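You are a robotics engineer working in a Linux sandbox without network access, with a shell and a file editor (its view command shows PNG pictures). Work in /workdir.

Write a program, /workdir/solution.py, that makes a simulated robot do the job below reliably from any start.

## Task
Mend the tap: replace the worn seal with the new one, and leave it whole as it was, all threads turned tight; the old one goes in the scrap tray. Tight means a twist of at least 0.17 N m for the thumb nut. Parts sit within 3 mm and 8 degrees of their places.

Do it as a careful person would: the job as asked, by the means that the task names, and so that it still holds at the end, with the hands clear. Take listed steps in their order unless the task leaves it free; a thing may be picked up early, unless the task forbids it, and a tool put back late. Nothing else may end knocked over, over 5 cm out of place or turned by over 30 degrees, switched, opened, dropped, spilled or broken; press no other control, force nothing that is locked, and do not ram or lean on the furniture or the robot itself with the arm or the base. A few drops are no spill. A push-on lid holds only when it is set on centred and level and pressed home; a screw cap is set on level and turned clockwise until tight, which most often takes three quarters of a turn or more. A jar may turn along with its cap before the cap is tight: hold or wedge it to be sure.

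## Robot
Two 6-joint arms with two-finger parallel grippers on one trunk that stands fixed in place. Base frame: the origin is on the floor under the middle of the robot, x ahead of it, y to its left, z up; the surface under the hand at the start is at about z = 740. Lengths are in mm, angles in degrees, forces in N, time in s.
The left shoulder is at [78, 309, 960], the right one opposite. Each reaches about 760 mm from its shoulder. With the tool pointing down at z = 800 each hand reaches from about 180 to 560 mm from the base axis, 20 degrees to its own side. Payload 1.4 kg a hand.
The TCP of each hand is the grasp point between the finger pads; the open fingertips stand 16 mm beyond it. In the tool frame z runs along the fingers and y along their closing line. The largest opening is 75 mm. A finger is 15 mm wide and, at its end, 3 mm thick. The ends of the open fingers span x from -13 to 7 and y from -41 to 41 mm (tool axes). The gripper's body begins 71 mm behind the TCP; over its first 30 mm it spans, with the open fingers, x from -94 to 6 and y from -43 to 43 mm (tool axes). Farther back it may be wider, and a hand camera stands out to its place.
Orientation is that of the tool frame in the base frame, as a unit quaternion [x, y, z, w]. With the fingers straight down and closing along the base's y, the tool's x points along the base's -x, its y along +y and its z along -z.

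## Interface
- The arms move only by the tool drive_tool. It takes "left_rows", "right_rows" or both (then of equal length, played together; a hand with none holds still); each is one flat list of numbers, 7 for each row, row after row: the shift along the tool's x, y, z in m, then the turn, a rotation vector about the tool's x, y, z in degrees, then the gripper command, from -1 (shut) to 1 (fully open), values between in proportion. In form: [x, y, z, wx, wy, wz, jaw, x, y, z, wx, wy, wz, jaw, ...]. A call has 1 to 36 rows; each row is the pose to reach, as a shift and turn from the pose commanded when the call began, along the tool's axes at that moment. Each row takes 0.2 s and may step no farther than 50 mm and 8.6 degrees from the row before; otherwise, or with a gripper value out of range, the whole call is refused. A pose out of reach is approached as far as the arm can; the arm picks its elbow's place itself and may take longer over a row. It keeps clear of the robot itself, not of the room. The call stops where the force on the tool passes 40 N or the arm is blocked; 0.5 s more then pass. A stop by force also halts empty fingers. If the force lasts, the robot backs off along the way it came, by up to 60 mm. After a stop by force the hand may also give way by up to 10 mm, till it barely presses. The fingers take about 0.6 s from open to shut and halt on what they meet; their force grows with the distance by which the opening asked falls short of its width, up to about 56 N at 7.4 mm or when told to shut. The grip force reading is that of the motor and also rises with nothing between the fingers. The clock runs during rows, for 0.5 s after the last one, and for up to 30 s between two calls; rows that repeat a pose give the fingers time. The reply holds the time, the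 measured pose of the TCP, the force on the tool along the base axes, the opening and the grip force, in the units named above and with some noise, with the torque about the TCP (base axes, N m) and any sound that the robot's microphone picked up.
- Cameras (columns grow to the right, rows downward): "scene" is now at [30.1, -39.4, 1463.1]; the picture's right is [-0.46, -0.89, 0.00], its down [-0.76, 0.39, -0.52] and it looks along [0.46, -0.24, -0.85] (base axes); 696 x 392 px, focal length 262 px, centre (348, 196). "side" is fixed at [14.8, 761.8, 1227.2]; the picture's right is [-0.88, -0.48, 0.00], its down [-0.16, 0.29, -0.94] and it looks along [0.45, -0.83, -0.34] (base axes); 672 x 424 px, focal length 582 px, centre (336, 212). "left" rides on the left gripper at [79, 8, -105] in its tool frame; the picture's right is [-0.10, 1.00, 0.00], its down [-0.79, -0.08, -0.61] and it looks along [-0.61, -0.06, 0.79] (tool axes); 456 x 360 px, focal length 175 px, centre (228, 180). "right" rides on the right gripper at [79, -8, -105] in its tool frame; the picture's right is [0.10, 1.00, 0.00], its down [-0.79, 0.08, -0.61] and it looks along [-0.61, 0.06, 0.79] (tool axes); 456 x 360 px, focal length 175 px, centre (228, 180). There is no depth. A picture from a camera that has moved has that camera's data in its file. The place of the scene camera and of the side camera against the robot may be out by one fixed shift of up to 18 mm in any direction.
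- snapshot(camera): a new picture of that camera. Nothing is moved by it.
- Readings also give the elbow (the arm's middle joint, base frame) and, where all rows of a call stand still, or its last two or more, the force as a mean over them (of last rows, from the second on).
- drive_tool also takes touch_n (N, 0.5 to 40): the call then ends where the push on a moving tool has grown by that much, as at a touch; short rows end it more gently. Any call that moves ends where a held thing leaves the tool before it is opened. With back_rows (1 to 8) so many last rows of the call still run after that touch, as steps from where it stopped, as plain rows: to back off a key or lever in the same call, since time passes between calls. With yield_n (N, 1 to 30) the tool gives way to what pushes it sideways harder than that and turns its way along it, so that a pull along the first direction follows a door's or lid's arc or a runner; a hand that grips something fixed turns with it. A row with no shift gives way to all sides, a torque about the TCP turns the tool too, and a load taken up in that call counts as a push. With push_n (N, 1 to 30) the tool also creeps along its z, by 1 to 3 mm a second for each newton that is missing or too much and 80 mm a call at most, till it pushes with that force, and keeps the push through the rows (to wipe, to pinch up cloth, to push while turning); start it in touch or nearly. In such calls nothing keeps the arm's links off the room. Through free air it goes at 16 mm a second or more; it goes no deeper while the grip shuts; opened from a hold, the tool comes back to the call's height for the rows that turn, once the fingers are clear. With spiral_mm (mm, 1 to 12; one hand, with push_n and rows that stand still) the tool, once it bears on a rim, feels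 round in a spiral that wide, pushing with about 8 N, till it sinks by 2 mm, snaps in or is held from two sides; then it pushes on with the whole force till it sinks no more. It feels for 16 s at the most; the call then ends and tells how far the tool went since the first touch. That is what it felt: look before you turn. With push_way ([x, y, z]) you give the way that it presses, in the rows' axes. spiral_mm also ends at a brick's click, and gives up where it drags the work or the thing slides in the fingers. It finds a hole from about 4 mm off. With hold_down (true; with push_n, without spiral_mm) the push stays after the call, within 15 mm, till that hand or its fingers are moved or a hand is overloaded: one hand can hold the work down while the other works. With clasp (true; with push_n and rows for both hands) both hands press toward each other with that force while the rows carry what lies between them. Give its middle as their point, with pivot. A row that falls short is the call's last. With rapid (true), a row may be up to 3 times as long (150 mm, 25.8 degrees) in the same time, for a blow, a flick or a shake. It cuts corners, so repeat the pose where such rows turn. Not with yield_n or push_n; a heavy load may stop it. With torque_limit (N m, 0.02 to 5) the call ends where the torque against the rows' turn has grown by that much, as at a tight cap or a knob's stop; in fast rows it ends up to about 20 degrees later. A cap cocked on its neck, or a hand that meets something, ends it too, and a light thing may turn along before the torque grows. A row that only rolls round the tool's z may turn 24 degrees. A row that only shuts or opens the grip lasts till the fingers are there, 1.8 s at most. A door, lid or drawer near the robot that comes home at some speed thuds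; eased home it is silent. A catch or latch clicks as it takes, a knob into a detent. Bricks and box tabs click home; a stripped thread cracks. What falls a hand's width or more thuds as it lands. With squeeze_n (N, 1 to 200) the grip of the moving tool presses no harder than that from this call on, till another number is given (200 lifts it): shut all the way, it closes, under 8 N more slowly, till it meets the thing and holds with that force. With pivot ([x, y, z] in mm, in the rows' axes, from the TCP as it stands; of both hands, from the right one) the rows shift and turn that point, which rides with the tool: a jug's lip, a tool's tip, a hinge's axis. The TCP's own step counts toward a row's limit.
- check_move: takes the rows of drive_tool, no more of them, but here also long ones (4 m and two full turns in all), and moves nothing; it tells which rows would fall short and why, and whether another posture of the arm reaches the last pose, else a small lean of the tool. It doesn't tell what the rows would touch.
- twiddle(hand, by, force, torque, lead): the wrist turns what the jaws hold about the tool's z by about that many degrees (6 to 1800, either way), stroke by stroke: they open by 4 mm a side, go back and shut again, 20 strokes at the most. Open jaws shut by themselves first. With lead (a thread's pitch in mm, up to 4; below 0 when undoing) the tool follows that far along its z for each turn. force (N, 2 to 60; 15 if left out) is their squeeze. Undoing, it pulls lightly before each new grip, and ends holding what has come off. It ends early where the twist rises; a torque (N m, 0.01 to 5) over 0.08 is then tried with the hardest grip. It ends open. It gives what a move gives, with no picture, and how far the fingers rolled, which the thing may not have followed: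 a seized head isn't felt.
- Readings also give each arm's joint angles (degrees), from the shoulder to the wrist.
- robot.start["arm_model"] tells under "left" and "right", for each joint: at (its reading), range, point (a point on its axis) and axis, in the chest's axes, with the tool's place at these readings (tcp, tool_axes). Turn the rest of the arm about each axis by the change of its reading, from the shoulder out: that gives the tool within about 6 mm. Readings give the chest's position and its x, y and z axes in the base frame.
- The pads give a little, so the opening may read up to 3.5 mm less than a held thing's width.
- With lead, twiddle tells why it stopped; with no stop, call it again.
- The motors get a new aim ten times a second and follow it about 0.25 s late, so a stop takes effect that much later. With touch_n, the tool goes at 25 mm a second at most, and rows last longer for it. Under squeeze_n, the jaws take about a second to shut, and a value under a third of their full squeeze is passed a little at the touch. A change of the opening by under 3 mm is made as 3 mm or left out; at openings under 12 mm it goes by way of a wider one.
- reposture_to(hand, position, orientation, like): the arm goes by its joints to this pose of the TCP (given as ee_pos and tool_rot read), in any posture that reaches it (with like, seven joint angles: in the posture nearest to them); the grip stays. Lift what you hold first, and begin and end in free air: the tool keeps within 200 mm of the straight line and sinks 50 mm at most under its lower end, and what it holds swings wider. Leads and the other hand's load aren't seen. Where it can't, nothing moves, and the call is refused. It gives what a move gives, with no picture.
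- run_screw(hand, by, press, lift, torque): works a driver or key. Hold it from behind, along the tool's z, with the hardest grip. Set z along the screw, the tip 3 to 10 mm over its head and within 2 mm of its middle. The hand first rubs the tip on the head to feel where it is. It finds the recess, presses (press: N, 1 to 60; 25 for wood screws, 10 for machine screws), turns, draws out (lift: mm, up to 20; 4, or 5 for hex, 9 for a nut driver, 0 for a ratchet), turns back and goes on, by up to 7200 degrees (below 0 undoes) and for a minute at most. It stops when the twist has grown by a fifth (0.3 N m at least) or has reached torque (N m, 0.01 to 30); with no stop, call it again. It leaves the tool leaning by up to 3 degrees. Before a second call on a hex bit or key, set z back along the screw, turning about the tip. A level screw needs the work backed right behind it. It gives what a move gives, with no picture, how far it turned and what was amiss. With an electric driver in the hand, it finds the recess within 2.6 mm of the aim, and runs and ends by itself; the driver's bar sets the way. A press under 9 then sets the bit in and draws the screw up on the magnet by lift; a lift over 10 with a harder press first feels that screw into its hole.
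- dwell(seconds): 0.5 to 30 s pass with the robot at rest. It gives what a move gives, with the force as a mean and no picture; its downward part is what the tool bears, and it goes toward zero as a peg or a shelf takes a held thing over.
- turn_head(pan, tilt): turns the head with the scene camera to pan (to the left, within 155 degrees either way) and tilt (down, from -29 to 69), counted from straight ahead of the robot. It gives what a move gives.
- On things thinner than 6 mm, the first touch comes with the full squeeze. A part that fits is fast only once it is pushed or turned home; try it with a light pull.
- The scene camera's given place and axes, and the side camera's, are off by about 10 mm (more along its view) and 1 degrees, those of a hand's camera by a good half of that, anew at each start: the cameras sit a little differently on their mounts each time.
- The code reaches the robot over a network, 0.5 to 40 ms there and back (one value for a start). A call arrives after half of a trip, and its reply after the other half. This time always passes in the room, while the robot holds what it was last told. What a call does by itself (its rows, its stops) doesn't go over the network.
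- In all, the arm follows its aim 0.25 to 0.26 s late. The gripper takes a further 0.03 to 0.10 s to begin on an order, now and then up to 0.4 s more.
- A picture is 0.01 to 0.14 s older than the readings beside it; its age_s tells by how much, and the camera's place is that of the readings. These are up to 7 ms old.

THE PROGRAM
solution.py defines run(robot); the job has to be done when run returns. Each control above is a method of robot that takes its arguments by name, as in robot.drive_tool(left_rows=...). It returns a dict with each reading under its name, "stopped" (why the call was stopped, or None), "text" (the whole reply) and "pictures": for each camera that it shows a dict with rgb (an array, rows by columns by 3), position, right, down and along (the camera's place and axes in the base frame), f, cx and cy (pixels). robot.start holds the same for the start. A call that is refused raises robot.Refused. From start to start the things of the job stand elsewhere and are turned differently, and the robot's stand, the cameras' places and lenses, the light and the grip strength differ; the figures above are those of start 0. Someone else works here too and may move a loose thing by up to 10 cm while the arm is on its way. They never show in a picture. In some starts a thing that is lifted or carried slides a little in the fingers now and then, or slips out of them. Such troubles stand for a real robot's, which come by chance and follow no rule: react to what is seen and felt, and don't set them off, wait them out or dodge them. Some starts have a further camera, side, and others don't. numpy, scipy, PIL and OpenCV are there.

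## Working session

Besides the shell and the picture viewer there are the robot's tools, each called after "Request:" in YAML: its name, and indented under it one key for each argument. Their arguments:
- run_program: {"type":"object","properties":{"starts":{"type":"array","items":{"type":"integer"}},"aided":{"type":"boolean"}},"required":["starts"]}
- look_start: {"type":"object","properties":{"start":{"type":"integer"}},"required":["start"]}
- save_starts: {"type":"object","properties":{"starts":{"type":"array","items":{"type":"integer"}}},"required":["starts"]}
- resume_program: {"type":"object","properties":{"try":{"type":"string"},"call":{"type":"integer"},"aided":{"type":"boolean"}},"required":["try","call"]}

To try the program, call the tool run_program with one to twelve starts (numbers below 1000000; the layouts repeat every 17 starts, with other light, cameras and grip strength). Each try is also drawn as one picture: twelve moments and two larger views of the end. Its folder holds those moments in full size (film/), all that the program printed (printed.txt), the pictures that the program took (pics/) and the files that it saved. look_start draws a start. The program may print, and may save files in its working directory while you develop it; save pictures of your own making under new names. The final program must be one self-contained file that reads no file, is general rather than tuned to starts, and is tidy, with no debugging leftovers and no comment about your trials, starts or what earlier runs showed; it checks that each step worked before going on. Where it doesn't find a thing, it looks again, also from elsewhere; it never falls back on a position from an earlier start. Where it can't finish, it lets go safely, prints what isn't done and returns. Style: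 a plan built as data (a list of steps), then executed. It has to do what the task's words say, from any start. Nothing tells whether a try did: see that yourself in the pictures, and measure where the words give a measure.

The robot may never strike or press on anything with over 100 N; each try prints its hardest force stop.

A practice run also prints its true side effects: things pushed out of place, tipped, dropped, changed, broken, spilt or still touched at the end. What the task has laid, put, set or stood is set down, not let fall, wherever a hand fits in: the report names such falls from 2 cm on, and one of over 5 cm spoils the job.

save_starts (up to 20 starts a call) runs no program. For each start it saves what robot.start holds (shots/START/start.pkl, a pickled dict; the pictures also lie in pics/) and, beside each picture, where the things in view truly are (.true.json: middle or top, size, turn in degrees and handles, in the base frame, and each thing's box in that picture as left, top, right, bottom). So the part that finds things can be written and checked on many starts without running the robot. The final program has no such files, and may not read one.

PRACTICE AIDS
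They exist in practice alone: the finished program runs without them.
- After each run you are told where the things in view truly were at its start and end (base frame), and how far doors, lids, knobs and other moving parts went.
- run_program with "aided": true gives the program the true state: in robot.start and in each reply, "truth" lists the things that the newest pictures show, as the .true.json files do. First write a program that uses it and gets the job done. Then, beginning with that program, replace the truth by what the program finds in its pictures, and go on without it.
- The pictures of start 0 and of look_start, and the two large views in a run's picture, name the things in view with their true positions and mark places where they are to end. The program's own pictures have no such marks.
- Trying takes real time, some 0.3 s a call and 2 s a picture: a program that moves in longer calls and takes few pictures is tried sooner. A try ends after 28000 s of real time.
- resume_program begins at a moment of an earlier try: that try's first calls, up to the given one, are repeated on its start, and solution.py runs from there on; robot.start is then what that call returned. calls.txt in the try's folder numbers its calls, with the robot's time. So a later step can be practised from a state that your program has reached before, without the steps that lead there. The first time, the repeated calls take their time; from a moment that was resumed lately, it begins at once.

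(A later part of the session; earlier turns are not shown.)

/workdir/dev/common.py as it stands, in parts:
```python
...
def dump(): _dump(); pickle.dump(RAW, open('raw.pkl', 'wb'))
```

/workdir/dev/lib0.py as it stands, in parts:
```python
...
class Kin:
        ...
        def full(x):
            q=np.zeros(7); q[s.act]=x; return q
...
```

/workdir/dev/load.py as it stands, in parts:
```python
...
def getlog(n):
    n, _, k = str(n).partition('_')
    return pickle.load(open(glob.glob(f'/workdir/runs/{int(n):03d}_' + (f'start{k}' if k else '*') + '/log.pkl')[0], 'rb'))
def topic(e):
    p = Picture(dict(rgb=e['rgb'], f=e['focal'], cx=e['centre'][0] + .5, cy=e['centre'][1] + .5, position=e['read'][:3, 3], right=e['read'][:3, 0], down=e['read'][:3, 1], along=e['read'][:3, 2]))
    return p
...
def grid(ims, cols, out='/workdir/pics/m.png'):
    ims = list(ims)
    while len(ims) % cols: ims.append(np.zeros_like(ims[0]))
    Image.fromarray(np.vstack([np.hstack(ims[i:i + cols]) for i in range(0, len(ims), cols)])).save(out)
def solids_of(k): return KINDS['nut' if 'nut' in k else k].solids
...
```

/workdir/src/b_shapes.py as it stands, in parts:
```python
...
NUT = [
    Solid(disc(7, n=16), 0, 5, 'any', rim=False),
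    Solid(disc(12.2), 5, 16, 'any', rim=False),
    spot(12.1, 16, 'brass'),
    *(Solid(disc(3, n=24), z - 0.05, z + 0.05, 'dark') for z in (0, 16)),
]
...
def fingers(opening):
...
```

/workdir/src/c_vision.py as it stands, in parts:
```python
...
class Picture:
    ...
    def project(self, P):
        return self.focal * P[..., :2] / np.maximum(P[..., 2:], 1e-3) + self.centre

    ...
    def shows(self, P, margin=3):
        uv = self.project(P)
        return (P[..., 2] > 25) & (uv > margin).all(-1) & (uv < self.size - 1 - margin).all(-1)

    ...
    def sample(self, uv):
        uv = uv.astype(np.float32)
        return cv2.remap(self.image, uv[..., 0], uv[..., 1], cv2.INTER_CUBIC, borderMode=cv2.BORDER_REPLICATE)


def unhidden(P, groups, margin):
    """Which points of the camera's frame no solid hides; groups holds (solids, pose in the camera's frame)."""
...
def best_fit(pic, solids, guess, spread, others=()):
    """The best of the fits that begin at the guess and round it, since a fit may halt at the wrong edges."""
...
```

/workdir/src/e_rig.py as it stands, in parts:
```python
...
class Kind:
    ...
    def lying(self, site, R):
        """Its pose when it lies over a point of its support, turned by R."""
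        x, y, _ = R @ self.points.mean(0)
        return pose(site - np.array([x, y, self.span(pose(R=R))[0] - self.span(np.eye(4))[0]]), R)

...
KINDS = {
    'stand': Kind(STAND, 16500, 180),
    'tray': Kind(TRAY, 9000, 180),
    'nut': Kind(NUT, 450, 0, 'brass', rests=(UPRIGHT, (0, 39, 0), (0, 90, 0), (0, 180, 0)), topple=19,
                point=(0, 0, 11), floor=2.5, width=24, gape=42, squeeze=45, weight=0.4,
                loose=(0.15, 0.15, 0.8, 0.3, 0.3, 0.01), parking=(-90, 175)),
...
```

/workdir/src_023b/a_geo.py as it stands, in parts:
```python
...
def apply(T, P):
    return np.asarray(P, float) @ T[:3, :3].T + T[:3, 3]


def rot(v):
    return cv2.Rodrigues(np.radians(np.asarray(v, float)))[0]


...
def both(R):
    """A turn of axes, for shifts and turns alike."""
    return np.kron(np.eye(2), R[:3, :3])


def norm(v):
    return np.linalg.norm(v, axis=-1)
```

```bash
cd /workdir; cat dev/hooks.py dev/drop.py dev/lim.py build.sh; cat dev/show.py dev/t31.py dev/sum.sh dev/ed.py; ls dev runs
```

```text
# ======== dev hooks
import pickle, time, base64, traceback
np.set_printoptions(suppress=True, linewidth=220, precision=2)
LOG, RAW = [], []
class Spy:
    def __init__(s, robot): s.r = robot; s.start = robot.start; s.Refused = robot.Refused; s.last = robot.start; s.truth = robot.start.get('truth'); s.n = 0; s.time = robot.start.get('time', 0)
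    def __getattr__(s, name):
        f = getattr(s.r, name)
        def call(**kw):
            r = f(**kw); s.n += 1
            if name != 'snapshot': s.last = r; s.time = r.get('time', s.time)
            if 'truth' in r: s.truth = r['truth']
            if r.get('stopped'): print('   STOPPED', s.n, r['stopped'])
            for l in r['text'].split('\n'):
                if name != 'snapshot' and not l.startswith(('time', 'left', 'right', 'chest', 'head', 'stop')): print('   TEXT', s.n, l)
            return r
        return call
def say(rig, *a): print(f'[{rig.robot.n} {rig.robot.time:.0f}s]', *a)
TRUE = {'left nut': 'thumb nut', 'right nut': 'thumb nut', 'flange': 'nozzle flange', 'body': 'valve body', 'stand': 'tap stand', 'tray': 'scrap tray'}
def true_of(rig, part, T):
    c = [t for t in rig.robot.truth or [] if t['name'] == TRUE.get(part.name, part.name)]
    b = [t for t in (rig.robot.truth or []) + (rig.robot.start.get('truth') or []) if t['name'] == 'green parts board']
    if not c or not b or T is None: return ''
    mid = {'body': (-5.5, -16, 17), 'flange': (0, 0, 29), 'stand': (0, 0, 52), 'tray': (0, 0, 14)}.get(part.name, (0, 0, 8 if 'nut' in part.name else 6))
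    d = min(((np.array(t['centre']) - b[0]['centre'] - (0, 0, 6) - apply(T, mid), t) for t in c), key=lambda x: norm(x[0]))
    return f"true-est {d[0].round(1)} yaw {d[1]['yaw'] + 90:.0f} tilt {d[1]['tilt']}"
def wrap(cls, name, after):
    f = getattr(cls, name)
    def g(self, *a, **k):
        pre = self.pose if isinstance(self, Arm) else a[0].pose if a and isinstance(a[0], Arm) else None
        n0 = getattr(self, 'robot', None) and self.robot.n
        r = f(self, *a, **k); after(self, r, pre, n0, *a, **k); return r
    setattr(cls, name, g)
def keep(rig, side, pic, view, tag):
    arm = getattr(rig, side, rig.left)
    LOG.append(dict(tag=tag, n=rig.robot.n, side=side, rgb=pic.rgb, read=pic.read, focal=pic.focal, centre=pic.centre, view=view, mount=arm.mount, opening=arm.opening, q=arm.q.copy(), state=rig.state.copy(),
                    parts={k: p.pose.copy() for k, p in rig.parts.items() if p.place is not None}, truth=rig.robot.truth, hands={a.side: (a.pose, a.opening) for a in (rig.left, rig.right)}))
FITS = []
def on_look(rig, pic, pre, n0, arm):
    keep(rig, arm.side, pic, rig.view(arm), STEP[0])
    say(rig, f'look#{len(LOG) - 1}', arm.side[0], 'jump', gap(arm.pose, pre)[:3].round(1), ' '.join(FITS), 'stand', rig.state[16:].round(1)); FITS.clear()
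def on_locate(rig, r, pre, n0, part, pic, view, guess, spread, *m):
    if sys._getframe(2).f_code.co_name == 'search': return
    T, score = r
    if LOG and LOG[-1]['rgb'] is pic.rgb: LOG[-1]['parts'][part.name] = T
    say(rig, '  ', part.name, T[:3, 3].round(1), rotvec(T).round(1), 'moved', gap(T, guess)[:3].round(1), 'score', round(score, 2), true_of(rig, part, T))
def on_search(rig, r, pre, n0, part, pic, view, rests=None): say(rig, 'SEARCH', sys._getframe(2).f_code.co_name, part.name, r[1] is not None and (r[1][:3, 3].round(1), 'lean', int(lean_of(r[1])), 'to', int(np.degrees(np.arctan2(r[1][1, 2], r[1][0, 2])))), round(r[0], 2), true_of(rig, part, r[1]))
def on_settle(arm, r, pre, n0, goal, within, height, yaw=2, point=(0, 0, 0), *a, **k):
    o = pose(point); arm.robot.n > n0 and say(arm.rig, '   settle', r, arm.robot.n - n0, 'from', gap(pre @ o, goal @ o)[:3].round(1), 'to', gap(arm.pose @ o, goal @ o).round(1))
def on_move(arm, r, pre, n0, *paths, **k):
    if any(map(len, paths)) and not k.get('rapid'): T = arm.pose_at([p for p in paths if len(p)][-1][-1]); say(arm.rig, '   move', arm.side[0], T[:3, 3].round(0), 'miss', gap(arm.pose, T).round(1), 'F', arm.force, 'load', arm.load, 'q3', round(arm.q[2]))
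def on_send(arm, r, pre, n0, commands, jaw=None, **o):
    if arm.robot.time > globals().get('LIMIT', 2200): raise SystemError('too long')
    RAW.append(dict(side=arm.side, n=arm.robot.n, cmds=np.array(commands), q=arm.q.copy(), way=arm.way.copy(), force=arm.force, torque=arm.torque, opening=arm.opening, trail=arm.trail.copy(), load=arm.load, pose=arm.pose))
def on_play(th, r, pre, n0, yaw, jaw, **o):
    a = th.arm; say(th.rig, '   stroke' if jaw == 0 else '   back', gap(a.pose, th.hand(yaw)).round(1), a.opening, a.robot.last[a.side + '_grip_force'], 'Tz', a.torque[2], 'z', round(th.nut.place[2, 3], 1), 'yaw', yaw)
def on_plan(rig, r, pre, n0, part, *a, **k): say(rig, 'PLAN', part.name, r and (r[0].side, 'yaw', round(yaw_of(part.pose @ r[1])), 'tilt', round(180 - lean_of(r[1])), 'goal', r[2][:3, 3], round(yaw_of(r[2])), 'hand yaw', round(yaw_of(r[2] @ r[1]))))
import sys
STEP = ['']
wrap(Rig, 'look', on_look); wrap(Rig, 'locate', on_locate); wrap(Rig, 'search', on_search); wrap(Arm, 'settle', on_settle); wrap(Arm, 'follow', on_move); wrap(Arm, 'send', on_send); wrap(Thread, 'turn', on_play); wrap(Hands, 'plan', on_plan); wrap(Mender, 'recover', lambda rig, r, pre, n0, t, p: say(rig, 'RECOVERED', t))
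wrap(Rig, 'sight', lambda rig, f, pre, n0, pic, arm, part, loose: FITS.append(f"{part.name[0] if part else 'b'}{f.score:.2f}/{f.count}"))
wrap(Hands, 'plan_righting', lambda rig, r, pre, n0, part: say(rig, 'RIGHTING', part.name, int(lean_of(part.pose)), r and (r[0].side, 'tilts', round(180 - lean_of(part.pose @ r[1])), round(180 - lean_of(r[2] @ r[1])), 'goal', r[2][:3, 3], 'lean', round(lean_of(r[2])))))
wrap(Hands, 'seek', lambda rig, r, pre, n0, part: say(rig, 'FOUND', part.name, part.pose[:3, 3], 'lean', int(lean_of(part.pose)), part.holder and part.holder.name, true_of(rig, part, part.pose)))
wrap(Arm, 'grip', lambda arm, r, pre, n0, jaw, **k: say(arm.rig, '   grip', jaw, arm.opening, arm.robot.last[arm.side + '_grip_force'], 'shift', gap(arm.pose, pre)[:3].round(1)))
wrap(Arm, 'dip', lambda arm, r, pre, n0, d: say(arm.rig, '   DIP', round(d, 1), gap(arm.pose, pre).round(1), 'F', arm.force))
wrap(Rig, 'calibrate', lambda rig, f, pre, n0, arm, pic: (keep(rig, arm.side, pic, rig.view(arm), 'cal'), say(rig, 'mount', gap(inv(arm.mount_read) @ arm.mount, np.eye(4)), round(f, 2))))
wrap(Hands, 'overview', lambda rig, r, pre, n0, *a, **k: (keep(rig, 'scene', r[0], r[1], 'overview'), say(rig, 'overview', (r[0].read @ r[1])[:3, 3], rotvec(r[0].read @ r[1]))))
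def checkpoint(rig, k):
    S = dict(k=k, state=rig.state, spread=rig.spread, n=rig.robot.n, arms={a.side: {k: v for k, v in vars(a).items() if k not in ('rig', 'robot')} for a in (rig.left, rig.right)},
             threads={p.name: {k: v for k, v in vars(t).items() if k not in ('rig', 'nut', 'arm')} for p, t in rig.threads.items()},
             parts={k: dict(place=p.place, holder=p.holder and (getattr(p.holder, 'side', None) or p.holder.name)) for k, p in rig.parts.items()}, start={k: v for k, v in rig.robot.start.items()if k != 'pictures'})
    pickle.dump(S, open(f'ck_{k}.pkl', 'wb'))
def restore(spy):
    S = pickle.loads(base64.b64decode(BLOB)); Arm0 = Arm.__init__
    def init(a, rig, side, index): vars(a).update(dict(stale=False, trusted=S['arms'][side]['trail'].copy()), **S['arms'][side]); a.rig, a.robot = rig, rig.robot
    Arm.__init__ = init; spy.start = S['start']; rig = Mender(spy); spy.n = S['n']; rig.spread = S['spread']; rig.believe(S['state'])
    for k, d in S['parts'].items():
        if k != 'stand': rig.parts[k].place, rig.parts[k].holder = d['place'], d['holder'] and getattr(rig, d['holder'])
    for p, t in rig.threads.items(): vars(t).update({k: v for k, v in S['threads'][p.name].items() if k not in ('low', 'high')})
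    return rig, S['k']
def run(robot):
    spy = Spy(robot); t0 = time.time()
    rig, first = restore(spy) if 'BLOB' in globals() else (Mender(spy), 0)
    try:
        for k, (action, name) in list(enumerate(PLAN))[first:globals().get('LAST', 99)]:
            checkpoint(rig, k); STEP[0] = f'{action} {name}'; say(rig, '=====', k, action, name, 'real', round(time.time() - t0))
            if not rig.attempt(action, name): rig.give_up(); print('Not done', action, name); break
        checkpoint(rig, k + 1)
        if 'extra' in globals(): extra(rig)
    except Exception: print(traceback.format_exc()[-700:])
    finally:
        pickle.dump(LOG, open('log.pkl', 'wb')); pickle.dump(RAW, open('raw.pkl', 'wb')); say(rig, 'END real', round(time.time() - t0)); print(' ' * 3000 + '.')

# ======== practice: let each nut fall once on its way from the stud
DROP = []
wrap(Thread, 'undo', lambda th, r, pre, n0: DROP.append(int(np.random.default_rng(int(abs(th.arm.q.sum()) * 1000)).integers(7, 17))))
def dropping(s, **kw):
    key = next(k for k in kw if k.endswith('_rows')); rows = np.reshape(kw[key], (-1, 7))
    if not (DROP and len(rows) > 19): return Spy.__getattr__(s, 'drive_tool')(**kw)
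    k = DROP.pop(); rows = rows[:k + 2].copy(); rows[k - 1:, 6] = -0.1; print('   FORCED DROP at row', k)
    Spy.__getattr__(s, 'drive_tool')(**{key: rows.ravel().tolist()})
    r = Spy.__getattr__(s, 'drive_tool')(**{key: [0.0] * 6 + [-1.0]}); r['stopped'] = 'forced drop'; return r
Spy.drive_tool = dropping
LIMIT=2300
#!/bin/bash
# usage: build.sh extra files...
cd /workdir; cat src/[a-z]_*.py "$@" > solution.py; python3 -m py_compile solution.py
# show.py run cols scale crop overlay(0/1) idx...
from load import *
log = getlog(sys.argv[1]); cols = int(sys.argv[2]); scale = int(sys.argv[3]); crop = tuple(map(int, sys.argv[4].split(','))); ov = int(sys.argv[5])
if len(sys.argv) == 6: print([(i, e['n'], e['tag']) for i, e in enumerate(log)])
else: grid([draw(topic(e), overlay(e) if ov else [], scale, crop, f"{i} n{e['n']} {e['tag']}", flip=e['side'] != 'scene') for i in map(int, sys.argv[6:]) for e in [log[i]]], cols)
from t15 import *
for run, name, idx in (('23_60', 'right nut', [29, 30, 31, 32]), ('23_59', 'left nut', [16, 17, 18, 19]), ('22_44', 'right nut', [109, 111, 110, 109]), ('20_33', 'right nut', [25, 28, 29, 30])):
    log = getlog(run); k = int(run[3:]); m = rig_of(log[idx[0]], k); p = m.parts[name]; t0 = time.time()
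    p.place = None; m.lose(p); it = iter(idx)
    def peer(site, swing=0):
        e = log[next(it)]; n = rig_of(e, k)
        for a, b in zip(m.arms, n.arms): a.q, a.mount, a.opening = b.q, b.mount, b.opening
        m.believe(e['state'].copy()); pic = topic(e); before = m.tray.pose; m.scan(pic, e['view'])
        print('   tray', m.tray.pose[:3, 3].round(1), yaw_of(m.tray.pose).round(1)); return pic, e['view']
    m.peer = peer
    s = peer(None); print(run, 'fallen', m.find_fallen(p, *s), 'find', m.find(p, *s, p.kind.rests), p.pose[:3, 3], lean_of(p.pose))
    print('   identify', m.identify(p), apply(p.pose, (0, 0, 8)), lean_of(p.pose), np.degrees(np.arctan2(p.pose[1, 2], p.pose[0, 2])), f'{time.time() - t0:.0f}s')
    tr = log[idx[-1]]['truth']; b = next(np.array(t['centre']) + (0, 0, 6) for e in log for t in e['truth'] or [] if t['name'] == 'green parts board')
    print('   true', [((np.array(t['centre']) - b).round(), t['tilt'], t['yaw']) for t in tr if t['name'] in ('thumb nut', 'scrap tray')])
    if p.tipped:
        t0 = time.time(); r = m.plan_righting(p)
        print('   plan', r and (r[0].side, 'skew', r[1][2, 1].round(2), 'yaw', yaw_of(p.pose @ r[1]).round(), 'tilts', round(180 - lean_of(p.pose @ r[1])), round(180 - lean_of(r[2] @ r[1])), 'goal', r[2][:3, 3], 'lean', round(lean_of(r[2]))), f'{time.time() - t0:.0f}s')
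#!/bin/bash
# sum.sh NNN : troubles, dips and times per start
for d in /workdir/runs/$1_start*; do echo "== $(basename $d) $(grep END $d/printed.txt | cut -c1-40) dips: $(awk '/=====/{if(n)printf "%d ",n; n=0} /DIP/{n++} END{if(n)printf "%d",n}' $d/printed.txt)"; grep -n -E "TEXT [0-9]+ [^s]|^(survey|unscrew|take off|scrap|mount|screw|stand clear|clearing|Not done|\w*Error|Trouble|Lost)" $d/printed.txt | cut -c1-${2:-130} | head -${3:-9}; done
def sub(path, old, new, count=1):
    s = open(path).read()
    assert s.count(old) >= 1, (path, old)
    open(path, 'w').write(s.replace(old, new, count))
def block(path, start, end, new):
    s = open(path).read()
    a = s.index(start); b = s.index(end, a + 1) if end else len(s)
    open(path, 'w').write(s[:a] + new + s[b:])
A, B, C, D, E, F, G = ('/workdir/src/' + n + '.py' for n in ('a_geo', 'b_shapes', 'c_vision', 'd_arm', 'e_rig', 'f_hands', 'g_job'))
H = '/workdir/dev/hooks.py'
dev:
blob.py
blob.sh
bundle.py
common.py
d1.py
d2.py
dbg.py
dims.py
drop.py
e1.py
e2.py
ed.py
exp1.py
exp2.py
exp3.py
exp4.py
exp5.py
geo.py
hooks.py
kin.py
kin2.py
lib0.py
lim.py
load.py
mont.py
moved.py
r2.py
r3.py
raw.py
replay.py
show.py
sum.sh
t1.py
t10.py
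t11.py
t12.py
t13.py
t14.py
t15.py
t16.py
t17.py
t18.py
t19.py
t2.py
t20.py
t21.py
t22.py
t23.py
t24.py
t25.py
t26.py
t27.py
t28.py
t29.py
t3.py
t30.py
t31.py
t4.py
t5.py
t6.py
t7.py
v1.pkl
x1.py
x2.py
z2.py
zoom.py

runs:
002_start0
003_start16
004_start10
005_start10
006_start10
007_start11
008_start16
009_start16
010_start3
010_start7
011_start0
011_start9
012_start0
013_start0
014_start0
015_start0
016_start0
016_start1
016_start9
017_start2
017_start3
018_start10
018_start2
018_start3
018_start4
018_start5
018_start7
019_start3
019_start9
020_start17
020_start18
020_start20
020_start24
020_start25
020_start26
020_start28
020_start33
021_start24
022_start34
022_start35
022_start36
022_start37
022_start38
022_start41
022_start42
022_start43
022_start44
022_start45
022_start46
022_start50
023_start51
023_start52
023_start53
023_start54
023_start55
023_start58
023_start59
023_start60
023_start61
023_start62
023_start66
023_start67
024_start68
024_start69
024_start71
024_start72
024_start75
024_start76
024_start77
024_start78
024_start79
024_start84
024_start85
024_start94
```

```bash
cd /workdir; cat dev/load.py dev/t15.py; grep -n -E "FOUND|RIGHTING|FORCED|=====|SEARCH" runs/024_start75/printed.txt | head -60
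```

```text
import glob, pickle, sys, os
exec(''.join(open(f).read() for f in sorted(glob.glob('/workdir/src/[a-z]_*.py'))))
from PIL import Image
np.set_printoptions(suppress=True, linewidth=200, precision=2)
def getlog(n):
    n, _, k = str(n).partition('_')
    return pickle.load(open(glob.glob(f'/workdir/runs/{int(n):03d}_' + (f'start{k}' if k else '*') + '/log.pkl')[0], 'rb'))
def topic(e):
    p = Picture(dict(rgb=e['rgb'], f=e['focal'], cx=e['centre'][0] + .5, cy=e['centre'][1] + .5, position=e['read'][:3, 3], right=e['read'][:3, 0], down=e['read'][:3, 1], along=e['read'][:3, 2]))
    return p
def draw(pic, es, scale=3, crop=None, label='', flip=True, gain=1.0):
    im = cv2.resize(np.clip(pic.rgb * gain, 0, 255).astype(np.uint8), None, fx=scale, fy=scale, interpolation=cv2.INTER_CUBIC)
    for e, col in zip(es, [(255, 0, 255), (0, 255, 255), (255, 255, 0), (255, 128, 0), (0, 0, 255)] * 3):
        for u in e['uv']:
            x, y = np.rint((u + .5) * scale - .5).astype(int); k = 2 if scale > 2 else 1; im[max(y, 0):y + k, max(x, 0):x + k] = col
    if crop: im = im[crop[1] * scale:crop[3] * scale, crop[0] * scale:crop[2] * scale]
    im = np.ascontiguousarray(im[::-1, ::-1] if flip else im)
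    cv2.putText(im, label, (4, 14), cv2.FONT_HERSHEY_SIMPLEX, 0.5, (255, 255, 0), 1)
    return im
def grid(ims, cols, out='/workdir/pics/m.png'):
    ims = list(ims)
    while len(ims) % cols: ims.append(np.zeros_like(ims[0]))
    Image.fromarray(np.vstack([np.hstack(ims[i:i + cols]) for i in range(0, len(ims), cols)])).save(out)
def solids_of(k): return KINDS['nut' if 'nut' in k else k].solids
def overlay(e):
    pic = topic(e); v = e['view']
    G = [(BOARD, v)] + [(solids_of(k), v @ T) for k, T in e['parts'].items() if T is not None] + [(fingers(o), v @ T) for T, o in e['hands'].values()]
    return [outline(pic, g[0], g[1], [h for h in G if h is not g]) for g in G]
# t15.py : rest hypotheses on logged pictures
from load import *
import time
class R:
    def __init__(s, start): s.start = start
def rig_of(e, k):
    m = Mender(R(pickle.load(open(f"/workdir/shots/{k % 17}/start.pkl", 'rb'))))
    m.believe(e['state'].copy())
    for a in m.arms:
        T, a.opening = e['hands'][a.side]; a.q = a.joints(T)
        if a.side == e['side']: a.q, a.mount = e['q'].copy(), e['mount']
        if a.q is None: a.q = a.joints(inv(m.board) @ m.resting(a))
    for name, p in m.parts.items():
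        if name == 'stand': continue
        T = e['parts'].get(name); p.holder, p.place = None, T
        if T is not None and p.home is not None and norm((inv(m.stand.pose) @ T - p.home)[:2, 3]) < 3 and T[2, 3] > 40: p.put(T, m.stand)
    return m
def by_tip(m, part, pic, view):
    out = []
    for tip in part.kind.rests:
        s, T = m.search(part, pic, view, [tip])
        out.append(f'{norm(tip):.0f}:{s:.2f}@{apply(T, (0, 0, 8)).round(0) if s else ""}')
    return out
if __name__ == '__main__':
  for run, name, idx in (('22_44', 'right nut', [109, 111, 110]), ('20_33', 'right nut', [25, 28, 29, 30]), ('22_43', 'right nut', [128, 129]), ('22_35', 'left nut', None), ('22_46', 'right nut', None), ('22_50', 'left nut', None), ('22_41', 'left nut', None)):
    log = getlog(run)
    idx = idx or [i for i, e in enumerate(log) if e['tag'] == 'screw ' + name][:2]
    for i in idx:
        e = log[i]; m = rig_of(e, int(run[3:])); t0 = time.time(); p = m.parts[name]
        print(run, i, e['side'], 'blots', [(b.point(8)[:2].round(0), round(b.area)) for b in m.blots(topic(e), e['view'], p)], '\n    ', *by_tip(m, p, topic(e), e['view']), f'{time.time() - t0:.1f}s')
1:[0 0s] ===== 0 survey None real 0
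3:[4 4s] SEARCH find stand (array([-1.3, -0.1,  0. ]), 'lean', 0, 'to', 0) 0.88 true-est [1.3 0.1 0. ] yaw 0 tilt 0
4:[4 4s] SEARCH find tray (array([  -1.4, -266.9,    0. ]), 'lean', 0, 'to', 0) 0.73 true-est [1.4 1.9 0. ] yaw 0 tilt 0
5:[4 4s] SEARCH find new seal (array([ 17.5, 215.8,   0. ]), 'lean', 0, 'to', 0) 0.78 true-est [ 1.5 -1.8  0. ] yaw 53 tilt 0
20:[18 25s] ===== 1 unscrew left nut real 41
109:   FORCED DROP at row 7
115:[106 235s] SEARCH scan new seal (array([ 20.3, 215.4,   0. ]), 'lean', 0, 'to', 0) 0.93 true-est [-1.3 -1.4  0. ] yaw 53 tilt 0
119:[106 235s] SEARCH find left nut (array([27.7, 96.6, 16. ]), 'lean', 180, 'to', 0) 0.78 true-est [-1.7 -0.6  0. ] yaw -64 tilt 180
129:[115 255s] SEARCH identify left nut (array([26.5, 96.6,  0. ]), 'lean', 0, 'to', 0) 0.88 true-est [-0.5 -0.6  0. ] yaw -64 tilt 180
130:[115 255s] SEARCH identify left nut (array([36.3, 98.3,  4.2]), 'lean', 39, 'to', -169) 0.6 true-est [-5.4 -1.4 -2.4] yaw -64 tilt 180
131:[115 255s] SEARCH identify left nut (array([ 33.6, 103. ,  12.2]), 'lean', 90, 'to', -140) 0.64 true-est [-1.5 -1.8 -4.2] yaw -64 tilt 180
132:[115 255s] SEARCH identify left nut (array([27.5, 96.8, 16. ]), 'lean', 180, 'to', 0) 0.81 true-est [-1.5 -0.8  0. ] yaw -64 tilt 180
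133:[115 255s] SEARCH identify left nut (array([27.3, 97.8,  0. ]), 'lean', 0, 'to', 0) 0.83 true-est [-1.3 -1.8  0. ] yaw -64 tilt 180
134:[115 255s] SEARCH identify left nut (array([ 31.8, 104.9,   4.2]), 'lean', 39, 'to', -130) 0.66 true-est [-2.5 -5.1 -2.4] yaw -64 tilt 180
135:[115 255s] SEARCH identify left nut (array([27.5, 87. , 12.2]), 'lean', 90, 'to', 90) 0.71 true-est [-1.4  1.  -4.2] yaw -64 tilt 180
136:[115 255s] SEARCH identify left nut (array([27.4, 97.2, 16. ]), 'lean', 180, 'to', 0) 0.81 true-est [-1.4 -1.2  0. ] yaw -64 tilt 180
137:[115 255s] SEARCH identify left nut (array([26.7, 97.4,  0. ]), 'lean', 0, 'to', 0) 0.83 true-est [-0.7 -1.4  0. ] yaw -64 tilt 180
138:[115 255s] SEARCH identify left nut (array([ 21.9, 104.4,   4.2]), 'lean', 39, 'to', -59) 0.67 true-est [ 1.6 -4.  -2.4] yaw -64 tilt 180
139:[115 255s] SEARCH identify left nut (array([35. , 98.2, 12.2]), 'lean', 90, 'to', 179) 0.71 true-est [-1.  -2.3 -4.2] yaw -64 tilt 180
140:[115 255s] SEARCH identify left nut (array([27.4, 97.1, 16. ]), 'lean', 180, 'to', 0) 0.83 true-est [-1.4 -1.1  0. ] yaw -64 tilt 180
177:[115 255s] FOUND left nut [26.53 97.25  0.  ] lean 0 None true-est [-0.5 -1.2  0. ] yaw -64 tilt 180
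179:[115 255s] ===== 2 unscrew right nut real 589
260:   FORCED DROP at row 8
269:[193 460s] SEARCH find right nut (array([ -13.9, -148.3,    0. ]), 'lean', 0, 'to', 0) 1.0 true-est [-0.1  1.3  0. ] yaw -4 tilt 0
277:[200 477s] SEARCH identify right nut (array([ -14.6, -148.4,    0. ]), 'lean', 0, 'to', 0) 0.93 true-est [0.6 1.4 0. ] yaw -4 tilt 0
278:[200 477s] SEARCH identify right nut (array([  -9.7, -140. ,    4.2]), 'lean', 39, 'to', -119) 0.73 true-est [-1.8 -2.6 -2.4] yaw -4 tilt 0
279:[200 477s] SEARCH identify right nut (array([ -18.9, -159.3,   12.2]), 'lean', 90, 'to', 69) 0.59 true-est [ 2.   4.8 -4.2] yaw -4 tilt 0
280:[200 477s] SEARCH identify right nut (array([ -14.7, -148.2,   16. ]), 'lean', 180, 'to', 0) 0.53 true-est [0.7 1.2 0. ] yaw -4 tilt 0
281:[200 477s] SEARCH identify right nut (array([ -14. , -147.8,    0. ]), 'lean', 0, 'to', 0) 0.98 true-est [0.  0.8 0. ] yaw -4 tilt 0
282:[200 477s] SEARCH identify right nut (array([  -4.9, -151. ,    4.2]), 'lean', 39, 'to', 160) 0.75 true-est [-4.3  2.3 -2.4] yaw -4 tilt 0
283:[200 477s] SEARCH identify right nut (array([ -25.8, -143.9,   12.2]), 'lean', 90, 'to', -18) 0.56 true-est [ 4.2 -0.5 -4.2] yaw -4 tilt 0
284:[200 477s] SEARCH identify right nut (array([ -12. , -148.5,   16. ]), 'lean', 180, 'to', 0) 0.6 true-est [-2.   1.5  0. ] yaw -4 tilt 0
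285:[200 477s] SEARCH identify right nut (array([ -13.9, -147.3,    0. ]), 'lean', 0, 'to', 0) 1.0 true-est [-0.1  0.3  0. ] yaw -4 tilt 0
286:[200 477s] SEARCH identify right nut (array([  -5.4, -142.5,    4.2]), 'lean', 39, 'to', -150) 0.75 true-est [-4.2 -2.  -2.4] yaw -4 tilt 0
287:[200 477s] SEARCH identify right nut (array([ -24.6, -151. ,   12.2]), 'lean', 90, 'to', 20) 0.63 true-est [ 3.1  1.2 -4.2] yaw -4 tilt 0
288:[200 477s] SEARCH identify right nut (array([ -13.7, -147.3,   16. ]), 'lean', 180, 'to', 0) 0.6 true-est [-0.3  0.3  0. ] yaw -4 tilt 0
325:[200 477s] FOUND right nut [ -14.02 -147.82    0.  ] lean 0 None true-est [0.  0.8 0. ] yaw -4 tilt 0
327:[200 477s] ===== 3 take_off flange real 1168
361:[228 530s] ===== 4 take_off body real 1253
394:[255 568s] ===== 5 scrap worn seal real 1325
431:[288 610s] ===== 6 mount new seal real 1397
482:[326 662s] ===== 7 mount body real 1509
494:[334 680s] SEARCH scan tray (array([  10.3, -257.1,    0. ]), 'lean', 0, 'to', 0) 0.75 true-est [-10.3  -7.9   0. ] yaw 0 tilt 0
495:[334 680s] SEARCH scan body (array([ -77.3, -167.6,   -0. ]), 'lean', 0, 'to', 0) 0.92 true-est [0.9 1.5 0. ] yaw 0 tilt 0
496:[334 680s] SEARCH scan flange (array([  72.1, -151.2,    0. ]), 'lean', 0, 'to', 0) 0.97 true-est [-0.1  1.2  0. ] yaw 0 tilt 0
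497:[334 680s] SEARCH scan right nut (array([ -13.9, -147.7,    0. ]), 'lean', 0, 'to', 0) 0.96 true-est [-0.1  0.7  0. ] yaw -4 tilt 0
527:[363 723s] ===== 8 mount flange real 1620
538:[370 735s] SEARCH scan right nut (array([ -13.6, -148.2,    0. ]), 'lean', 0, 'to', 0) 0.77 true-est [-0.4  1.2  0. ] yaw -4 tilt 0
568:[398 768s] ===== 9 screw left nut real 1717
```

```bash
cd /workdir/dev; cat > z3.py <<'EOF'
# z3.py run part idx... : zoom on a part
from load import *
ims=[]
for spec in sys.argv[1:]:
    run,name,idx=spec.split(':'); log=getlog(run)
    for i in map(int,idx.split(',')):
        e=log[i]; pic=topic(e)
        b = next(np.array(t['centre']) + (0, 0, 6) for e2 in log for t in e2['truth'] or [] if t['name'] == 'green parts board')
        T=e['parts'][name+' nut']
        c=[t for t in e['truth'] if t['name']=='thumb nut']
        t=min(c,key=lambda t:norm(np.array(t['centre'])-b-T[:3,3])) if name!='x' else None
        p=np.array(t['centre'])-b
        u,v=np.rint(pic.project(apply(e['view'],p))).astype(int)
        r=26
        im=cv2.copyMakeBorder(pic.rgb,r,r,r,r,cv2.BORDER_CONSTANT)[max(v,0):max(v,0)+2*r,max(u,0):max(u,0)+2*r]
        im=cv2.resize(im,(312,312),interpolation=cv2.INTER_CUBIC)[::-1,::-1].copy()
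        cv2.putText(im,f"{run} #{i} tilt {t['tilt']}",(4,14),cv2.FONT_HERSHEY_SIMPLEX,0.5,(255,255,0),1); ims.append(im)
grid(ims,5)
EOF
grep -n "look#" ../runs/024_start75/printed.txt | sed -n 8,26p | cut -c1-100; grep -n -B3 -E "SEARCH (find|identify) right" ../runs/024_start79/printed.txt | grep look# | cut -c1-80
```

```text
47:[45 89s] look#12 l jump [0.8 0.7 0.4] b1.00/89 s0.95/274 f0.86/134 l0.94/67 r0.82/11 stand [0.1 0
63:[60 134s] look#13 l jump [0.7 0.8 0.4] b1.00/90 s0.94/272 f0.82/137 l0.91/67 r0.82/11 stand [ 0.1
81:[77 181s] look#14 l jump [0.8 0.4 0.2] b1.00/90 s0.93/273 f0.85/135 l0.94/67 r0.80/10 stand [ 0. 
104:[99 223s] look#15 l jump [ 2.5 -1.9 -0.6] b0.98/58 s0.88/274 f0.93/183 r0.97/59 stand [0.2 0.2 0
114:[106 235s] look#16 l jump [2.6 3.  2.2] b0.96/94 s0.90/266 f0.96/24 l0.00/0 r0.00/0 stand [ 0.2 
122:[109 243s] look#17 l jump [ 0.4 -4.2 -0. ] b0.99/67 s0.91/256 f0.87/188 r0.98/59 stand [0.3 0.3 
125:[112 250s] look#18 l jump [2.1 5.  0.2] b0.99/81 s0.93/267 f0.93/54 r0.00/0 stand [0.1 0.2 0.2]
128:[115 255s] look#19 l jump [-2.  -2.8  0.3] b0.99/91 s0.91/278 f0.91/179 r0.93/46 stand [0.1 0.1 
183:[119 288s] look#20 r jump [ 5.5 -4.7 -0.2] b0.98/82 s0.96/236 f0.94/133 r0.97/60 stand [-0.   0.
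187:[122 292s] look#21 r jump [-0.1  0.5  0.5] b1.00/77 s0.89/227 f0.89/133 r0.97/60 stand [-0.1  0.
191:[126 297s] look#22 r jump [-3.4  4.1 -1.3] b0.96/45 s0.82/214 f0.97/145 r0.96/54 stand [0.  0.2 
208:[142 339s] look#23 r jump [0.4 0.5 0.1] b0.96/46 s0.84/188 f0.90/156 r0.95/65 stand [0.1 0.2 0.4
225:[158 382s] look#24 r jump [0.5 0.4 0.5] b0.96/47 s0.86/190 f0.94/157 r0.89/66 stand [0.1 0.3 0.4
241:[173 423s] look#25 r jump [0.3 0.3 0.2] b0.96/48 s0.85/185 f0.91/161 r0.95/65 stand [0.2 0.4 0.4
255:[186 448s] look#26 r jump [ 1.1  1.3 -0.1] b1.00/81 s0.92/237 f0.86/107 stand [0.1 0.3 0.4]
265:[193 460s] look#27 r jump [-1.1  1.9  2.7] b1.00/86 s1.00/210 f0.96/27 r0.00/0 stand [0.1 0.4 0.
271:[195 466s] look#28 r jump [ 1.4 -1.6  0.6] b1.00/56 s0.98/122 f0.95/22 stand [0.2 0.4 0.5]
273:[197 471s] look#29 r jump [-2.   6.2 -0.4] b0.77/31 s0.58/196 b0.80/41 s0.93/226 f0.95/97 stand 
276:[200 477s] look#30 r jump [ 1.2 -3.3 -0.6] b1.00/73 s0.94/216 f0.94/79 stand [0.1 0.8 0.5]
263-[189 475s] look#30 r jump [-0.  -2.6  0.1] b1.00/99 s0.99/246 f0.87/119 stan
681-[489 1021s] look#105 r jump [ 0.2 -2.6 -0.1] b1.00/100 s0.99/233 f0.91/116 l
```

```bash
cd /workdir/dev; python3 z3.py 24_75:left:16,17,18,19 24_75:right:27,28,29,30 24_79:right:30,31,32,33 24_68:left:16,17,18,19 23_59:left:16,17,18,19
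```

```text
(no output)
```

View /workdir/pics/m.png

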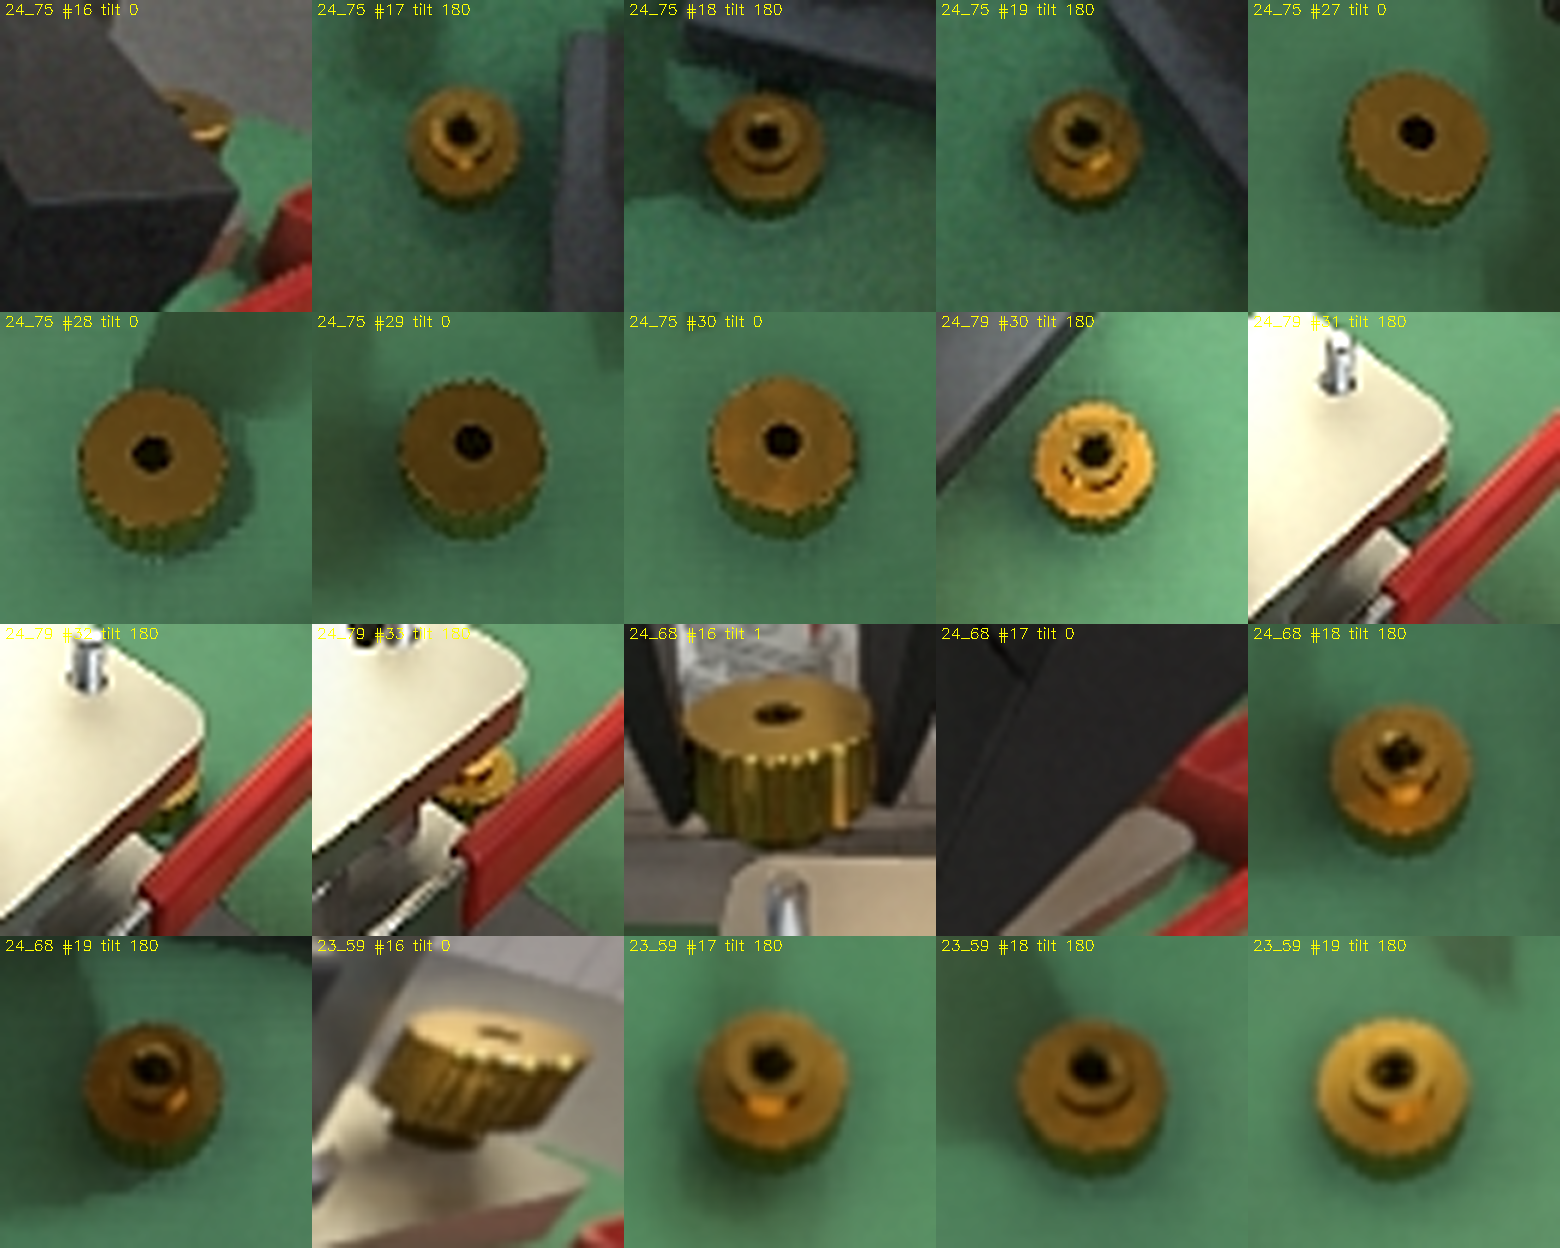

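```bash
cd /workdir/dev; cat > t32.py <<'EOF'
# collect pictures of nuts lying free, with truth
from load import *
import time
D=[]
for d in sorted(glob.glob('/workdir/runs/02[0-9]_start*')):
    try: log=pickle.load(open(d+'/log.pkl','rb'))
    except Exception: continue
    try: b = next(np.array(t['centre']) + (0, 0, 6) for e in log for t in e['truth'] or [] if t['name'] == 'green parts board')
    except StopIteration: continue
    for i,e in enumerate(log):
        if e['side']=='scene' or e['tag']=='cal': continue
        for t in e['truth'] or []:
            if t['name']!='thumb nut': continue
            p=np.array(t['centre'])-b
            if p[2]>35: continue
            pic=topic(e); P=apply(e['view'],p)
            if not pic.shows(P[None],14)[0] or norm(P)>290: continue
            if t['tilt']<5 and np.random.rand()>0.25: continue
            D.append((d[14:],i,e,p,t))
print(len(D), np.unique([round(x[4]['tilt']/10)*10 for x in D],return_counts=True))
pickle.dump(D,open('/workdir/pics/nuts.pkl','wb'))
EOF
python3 t32.py
```

```text
677 (array([  0,  10,  40,  90, 100, 170, 180]), array([355,   3,  69,  49,   1,   2, 198]))
```

```bash
cd /workdir/dev; cat > t33.py <<'EOF'
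from t15 import *
D=pickle.load(open('/workdir/pics/nuts.pkl','rb'))
K=KINDS['nut']; out=[]
spread=np.diag(np.square([1.5,1.5,.5,.2,.2,.01]))
for run,i,e,p,t in D:
    if 5<t['tilt']<175: continue
    pic=topic(e); v=e['view']
    G=[(solids_of(k), v@T) for k,T in e['parts'].items() if T is not None and not ('nut' in k and norm(T[:2,3]-p[:2])<25)]+[(fingers(o), v@T) for T,o in e['hands'].values()]
    fits=[]
    for R in (np.eye(3), rot((0,180,0))):
        g=K.lying(p-(0,0,8),R); f=best_fit(pic,NUT,v@g,both(v)@spread@both(v).T,G); fits.append(f)
    T=fits[0].T
    a=np.radians(np.arange(0,360,15)); r=np.arange(5,10.1,1.0)
    P=apply(T,np.stack([r[:,None]*np.cos(a),r[:,None]*np.sin(a),np.full((len(r),len(a)),16.)],-1))
    free=unhidden(P.reshape(-1,3),G,1.5).reshape(P.shape[:2]).all(0)
    I=np.log(np.maximum(pic.sample(pic.project(P))[...,0],0)+10)
    rough=np.ptp(I,axis=0)
    out.append((run,i,t['tilt'],round(norm(T[:3,3])),free.mean(),fits[0].score,fits[1].score,np.percentile(rough[free],75) if free.any() else -1, np.mean(rough[free]) if free.any() else -1, fits[0].count))
pickle.dump(out,open('/workdir/pics/nutf.pkl','wb'))
A=np.array([o[2:] for o in out],float)
for lo,hi in((0,140),(140,200),(200,240),(240,300)):
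  for tilt in (0,180):
    s=(np.abs(A[:,0]-tilt)<10)&(A[:,1]>=lo)&(A[:,1]<hi)&(A[:,2]>.9)&(A[:,3]>.5)
    if s.any(): print(lo,hi,tilt,s.sum(),'p75',np.percentile(A[s,5],[0,5,50,95,100]),'mean',np.percentile(A[s,6],[0,5,50,95,100]),'score diff',np.percentile(A[s,3]-A[s,4],[0,5,50,95,100]))
EOF
python3 t33.py
```

```text
0 140 0 45 p75 [0.02 0.02 0.08 0.15 0.17] mean [0.01 0.02 0.06 0.11 0.16] score diff [0.18 0.23 0.38 0.58 0.64]
0 140 180 6 p75 [0.54 0.58 0.82 1.07 1.12] mean [0.38 0.42 0.67 0.9  0.96] score diff [-0.39 -0.38 -0.33 -0.23 -0.21]
140 200 0 177 p75 [0.01 0.01 0.05 0.14 0.2 ] mean [0.01 0.01 0.04 0.11 0.16] score diff [0.2  0.31 0.45 0.59 0.73]
140 200 180 39 p75 [0.29 0.34 0.86 1.68 1.74] mean [0.23 0.25 0.69 1.19 1.3 ] score diff [-0.42 -0.4  -0.17 -0.02  0.  ]
200 240 0 45 p75 [0.01 0.04 0.07 0.12 0.15] mean [0.01 0.03 0.05 0.09 0.11] score diff [0.26 0.36 0.46 0.55 0.69]
200 240 180 36 p75 [0.24 0.33 0.43 1.36 1.52] mean [0.19 0.25 0.35 1.05 1.12] score diff [-0.3  -0.28 -0.03  0.13  0.23]
240 300 0 53 p75 [0.03 0.03 0.09 0.15 0.21] mean [0.03 0.03 0.07 0.11 0.16] score diff [0.13 0.32 0.44 0.55 0.57]
240 300 180 20 p75 [0.43 0.48 0.64 1.31 1.42] mean [0.32 0.36 0.46 0.98 1.03] score diff [-0.4  -0.34 -0.18  0.1   0.14]
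```

```bash
cd /workdir; grep -n -E "FOUND|RIGHTING|FORCED|=====|SEARCH (find|sites)|RECOV|^[a-z]|TEXT" runs/024_start77/printed.txt | cut -c1-190 | head -50
```

```text
1:[0 0s] ===== 0 survey None real 0
3:[4 4s] SEARCH find stand (array([-2.4,  1.6,  0. ]), 'lean', 0, 'to', 0) 0.85 true-est [ 2.4 -1.6  0. ] yaw 0 tilt 0
4:[4 4s] SEARCH find tray (array([  -0.3, -267. ,    0. ]), 'lean', 0, 'to', 0) 0.85 true-est [0.3 2.  0. ] yaw 0 tilt 0
5:[4 4s] SEARCH find new seal (array([ 41.7, 227.3,  -0. ]), 'lean', 0, 'to', 0) 0.84 true-est [ 1.3 -2.3  0. ] yaw 162 tilt 0
23:[21 28s] ===== 1 unscrew left nut real 46
110:   FORCED DROP at row 9
111:   TEXT 108 heard: thud
112:unscrew the left nut: the left hand was stopped: forced drop
120:[113 233s] SEARCH find left nut (array([-48.3, 132.9,   0. ]), 'lean', 0, 'to', 0) 0.95 true-est [ 0.3 -1.9  0. ] yaw 81 tilt 0
176:[120 249s] FOUND left nut [-48.09 132.47   0.  ] lean 0 None true-est [ 0.1 -1.5  0. ] yaw 81 tilt 0
177:[120 249s] RECOVERED the left hand was stopped: forced drop
178:[120 249s] ===== 2 unscrew right nut real 562
270:   FORCED DROP at row 16
271:   TEXT 217 heard: thud
272:unscrew the right nut: the right hand was stopped: forced drop
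279:[222 483s] SEARCH find right nut (array([ -52.8, -128.2,   12.2]), 'lean', 90, 'to', 172) 0.91 true-est [-0.3  1.2  0.8] yaw -6 tilt 90
325:[228 497s] FOUND right nut [ -52.63 -127.49   12.18] lean 90 None true-est [-0.4  0.5  0.8] yaw -6 tilt 90
326:[228 497s] RECOVERED the right hand was stopped: forced drop
327:[228 497s] RIGHTING right nut 90 ('left', 'tilts', 38, 38, 'goal', array([-74.92, 197.02,   1.59]), 'lean', 14)
371:[259 584s] SEARCH find right nut (array([-48.2, 132.6,   0. ]), 'lean', 0, 'to', 0) 0.95 true-est [ 0.2 -1.6  0. ] yaw 81 tilt 0
426:[265 598s] FOUND right nut [-48.52 132.51   0.  ] lean 0 None true-est [ 0.5 -1.5  0. ] yaw 81 tilt 0
460:[292 644s] ===== 3 take_off flange real 1443
495:[320 682s] ===== 4 take_off body real 1512
529:[348 720s] ===== 5 scrap worn seal real 1585
608:[405 817s] ===== 6 mount new seal real 1738
655:[445 872s] ===== 7 mount body real 1838
696:[484 927s] ===== 8 mount flange real 1942
736:[515 965s] ===== 9 screw left nut real 2026
834:[607 1173s] ===== 10 screw right nut real 2596
965:[745 1442s] ===== 11 stand_clear None real 3254
```

```bash
cd /workdir; grep -n -E "FOUND|RIGHTING|FORCED|=====|SEARCH (find|sites)|RECOV|^[a-z]|TEXT" runs/024_start68/printed.txt | cut -c1-190 | head -50
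```

```text
1:[0 0s] ===== 0 survey None real 0
3:[4 4s] SEARCH find stand (array([-2. , -2.2,  0. ]), 'lean', 0, 'to', 0) 0.85 true-est [2.  2.2 0. ] yaw 0 tilt 0
4:[4 4s] SEARCH find tray (array([   0.1, -268.8,    0. ]), 'lean', 0, 'to', 0) 0.77 true-est [-0.1  3.8  0. ] yaw 0 tilt 0
5:[4 4s] SEARCH find new seal (array([-115.6,  168.1,    0. ]), 'lean', 0, 'to', 0) 0.84 true-est [3.6 1.9 0. ] yaw 171 tilt 0
20:[18 24s] ===== 1 unscrew left nut real 38
113:   FORCED DROP at row 7
114:   TEXT 109 heard: thud
115:unscrew the left nut: the left hand was stopped: forced drop
123:[114 243s] SEARCH find left nut (array([ -4.7, 117.3,   0. ]), 'lean', 0, 'to', 0) 0.78 true-est [ 0.7 -1.3  0. ] yaw 183 tilt 180
177:[122 260s] FOUND left nut [ -3.81 116.28  16.  ] lean 180 None true-est [-0.2 -0.3 -0. ] yaw 183 tilt 180
178:[122 260s] RECOVERED the left hand was stopped: forced drop
179:[122 260s] RIGHTING left nut 180 ('left', 'tilts', 38, 38, 'goal', array([-56.88, 232.47,  15.41]), 'lean', 104)
219:[151 333s] SEARCH find left nut (array([-49.1, 234.3,  12.2]), 'lean', 90, 'to', -110) 0.71 true-est [-2.1  0.2  0.8] yaw 248 tilt 90
269:[158 350s] FOUND left nut [-50.11 234.7   12.18] lean 90 None true-est [-0.9 -0.3  0.8] yaw 248 tilt 90
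270:[158 350s] RIGHTING left nut 90 ('left', 'tilts', 38, 38, 'goal', array([-59.24, 226.87,   1.59]), 'lean', 14)
313:[189 421s] SEARCH find left nut (array([-58., 227.,   0.]), 'lean', 0, 'to', 0) 0.97 true-est [0. 0. 0.] yaw 226 tilt 0
365:[195 435s] FOUND left nut [-58.29 227.49   0.  ] lean 0 None true-est [ 0.3 -0.5  0. ] yaw 226 tilt 0
399:[222 487s] ===== 2 unscrew right nut real 930
478:   FORCED DROP at row 12
479:   TEXT 298 heard: thud
480:unscrew the right nut: the right hand was stopped: forced drop
487:[303 678s] SEARCH find right nut False 0.0 
490:[306 684s] SEARCH sites right nut (array([-175.7, -307.1,  -12. ]), 'lean', 0, 'to', 0) 0.9 
496:[308 690s] SEARCH find right nut (array([-173.9, -309.5,    4. ]), 'lean', 180, 'to', 0) 0.82 
551:[314 704s] FOUND right nut [-174.17 -308.42    4.  ] lean 180 None 
552:[314 704s] RECOVERED the right hand was stopped: forced drop
553:[314 704s] RIGHTING right nut 180 ('right', 'tilts', 38, 38, 'goal', array([ -91.05, -186.97,   15.41]), 'lean', 104)
567:unscrew the right nut: the fingers do not get round the right nut
570:unscrew the right nut: the right hand is held up
572:unscrew the right nut: the right hand is held up
574:unscrew the right nut: the right hand is held up
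576:unscrew the right nut: the right hand is held up
578:clearing the right hand: the right hand is held up
```

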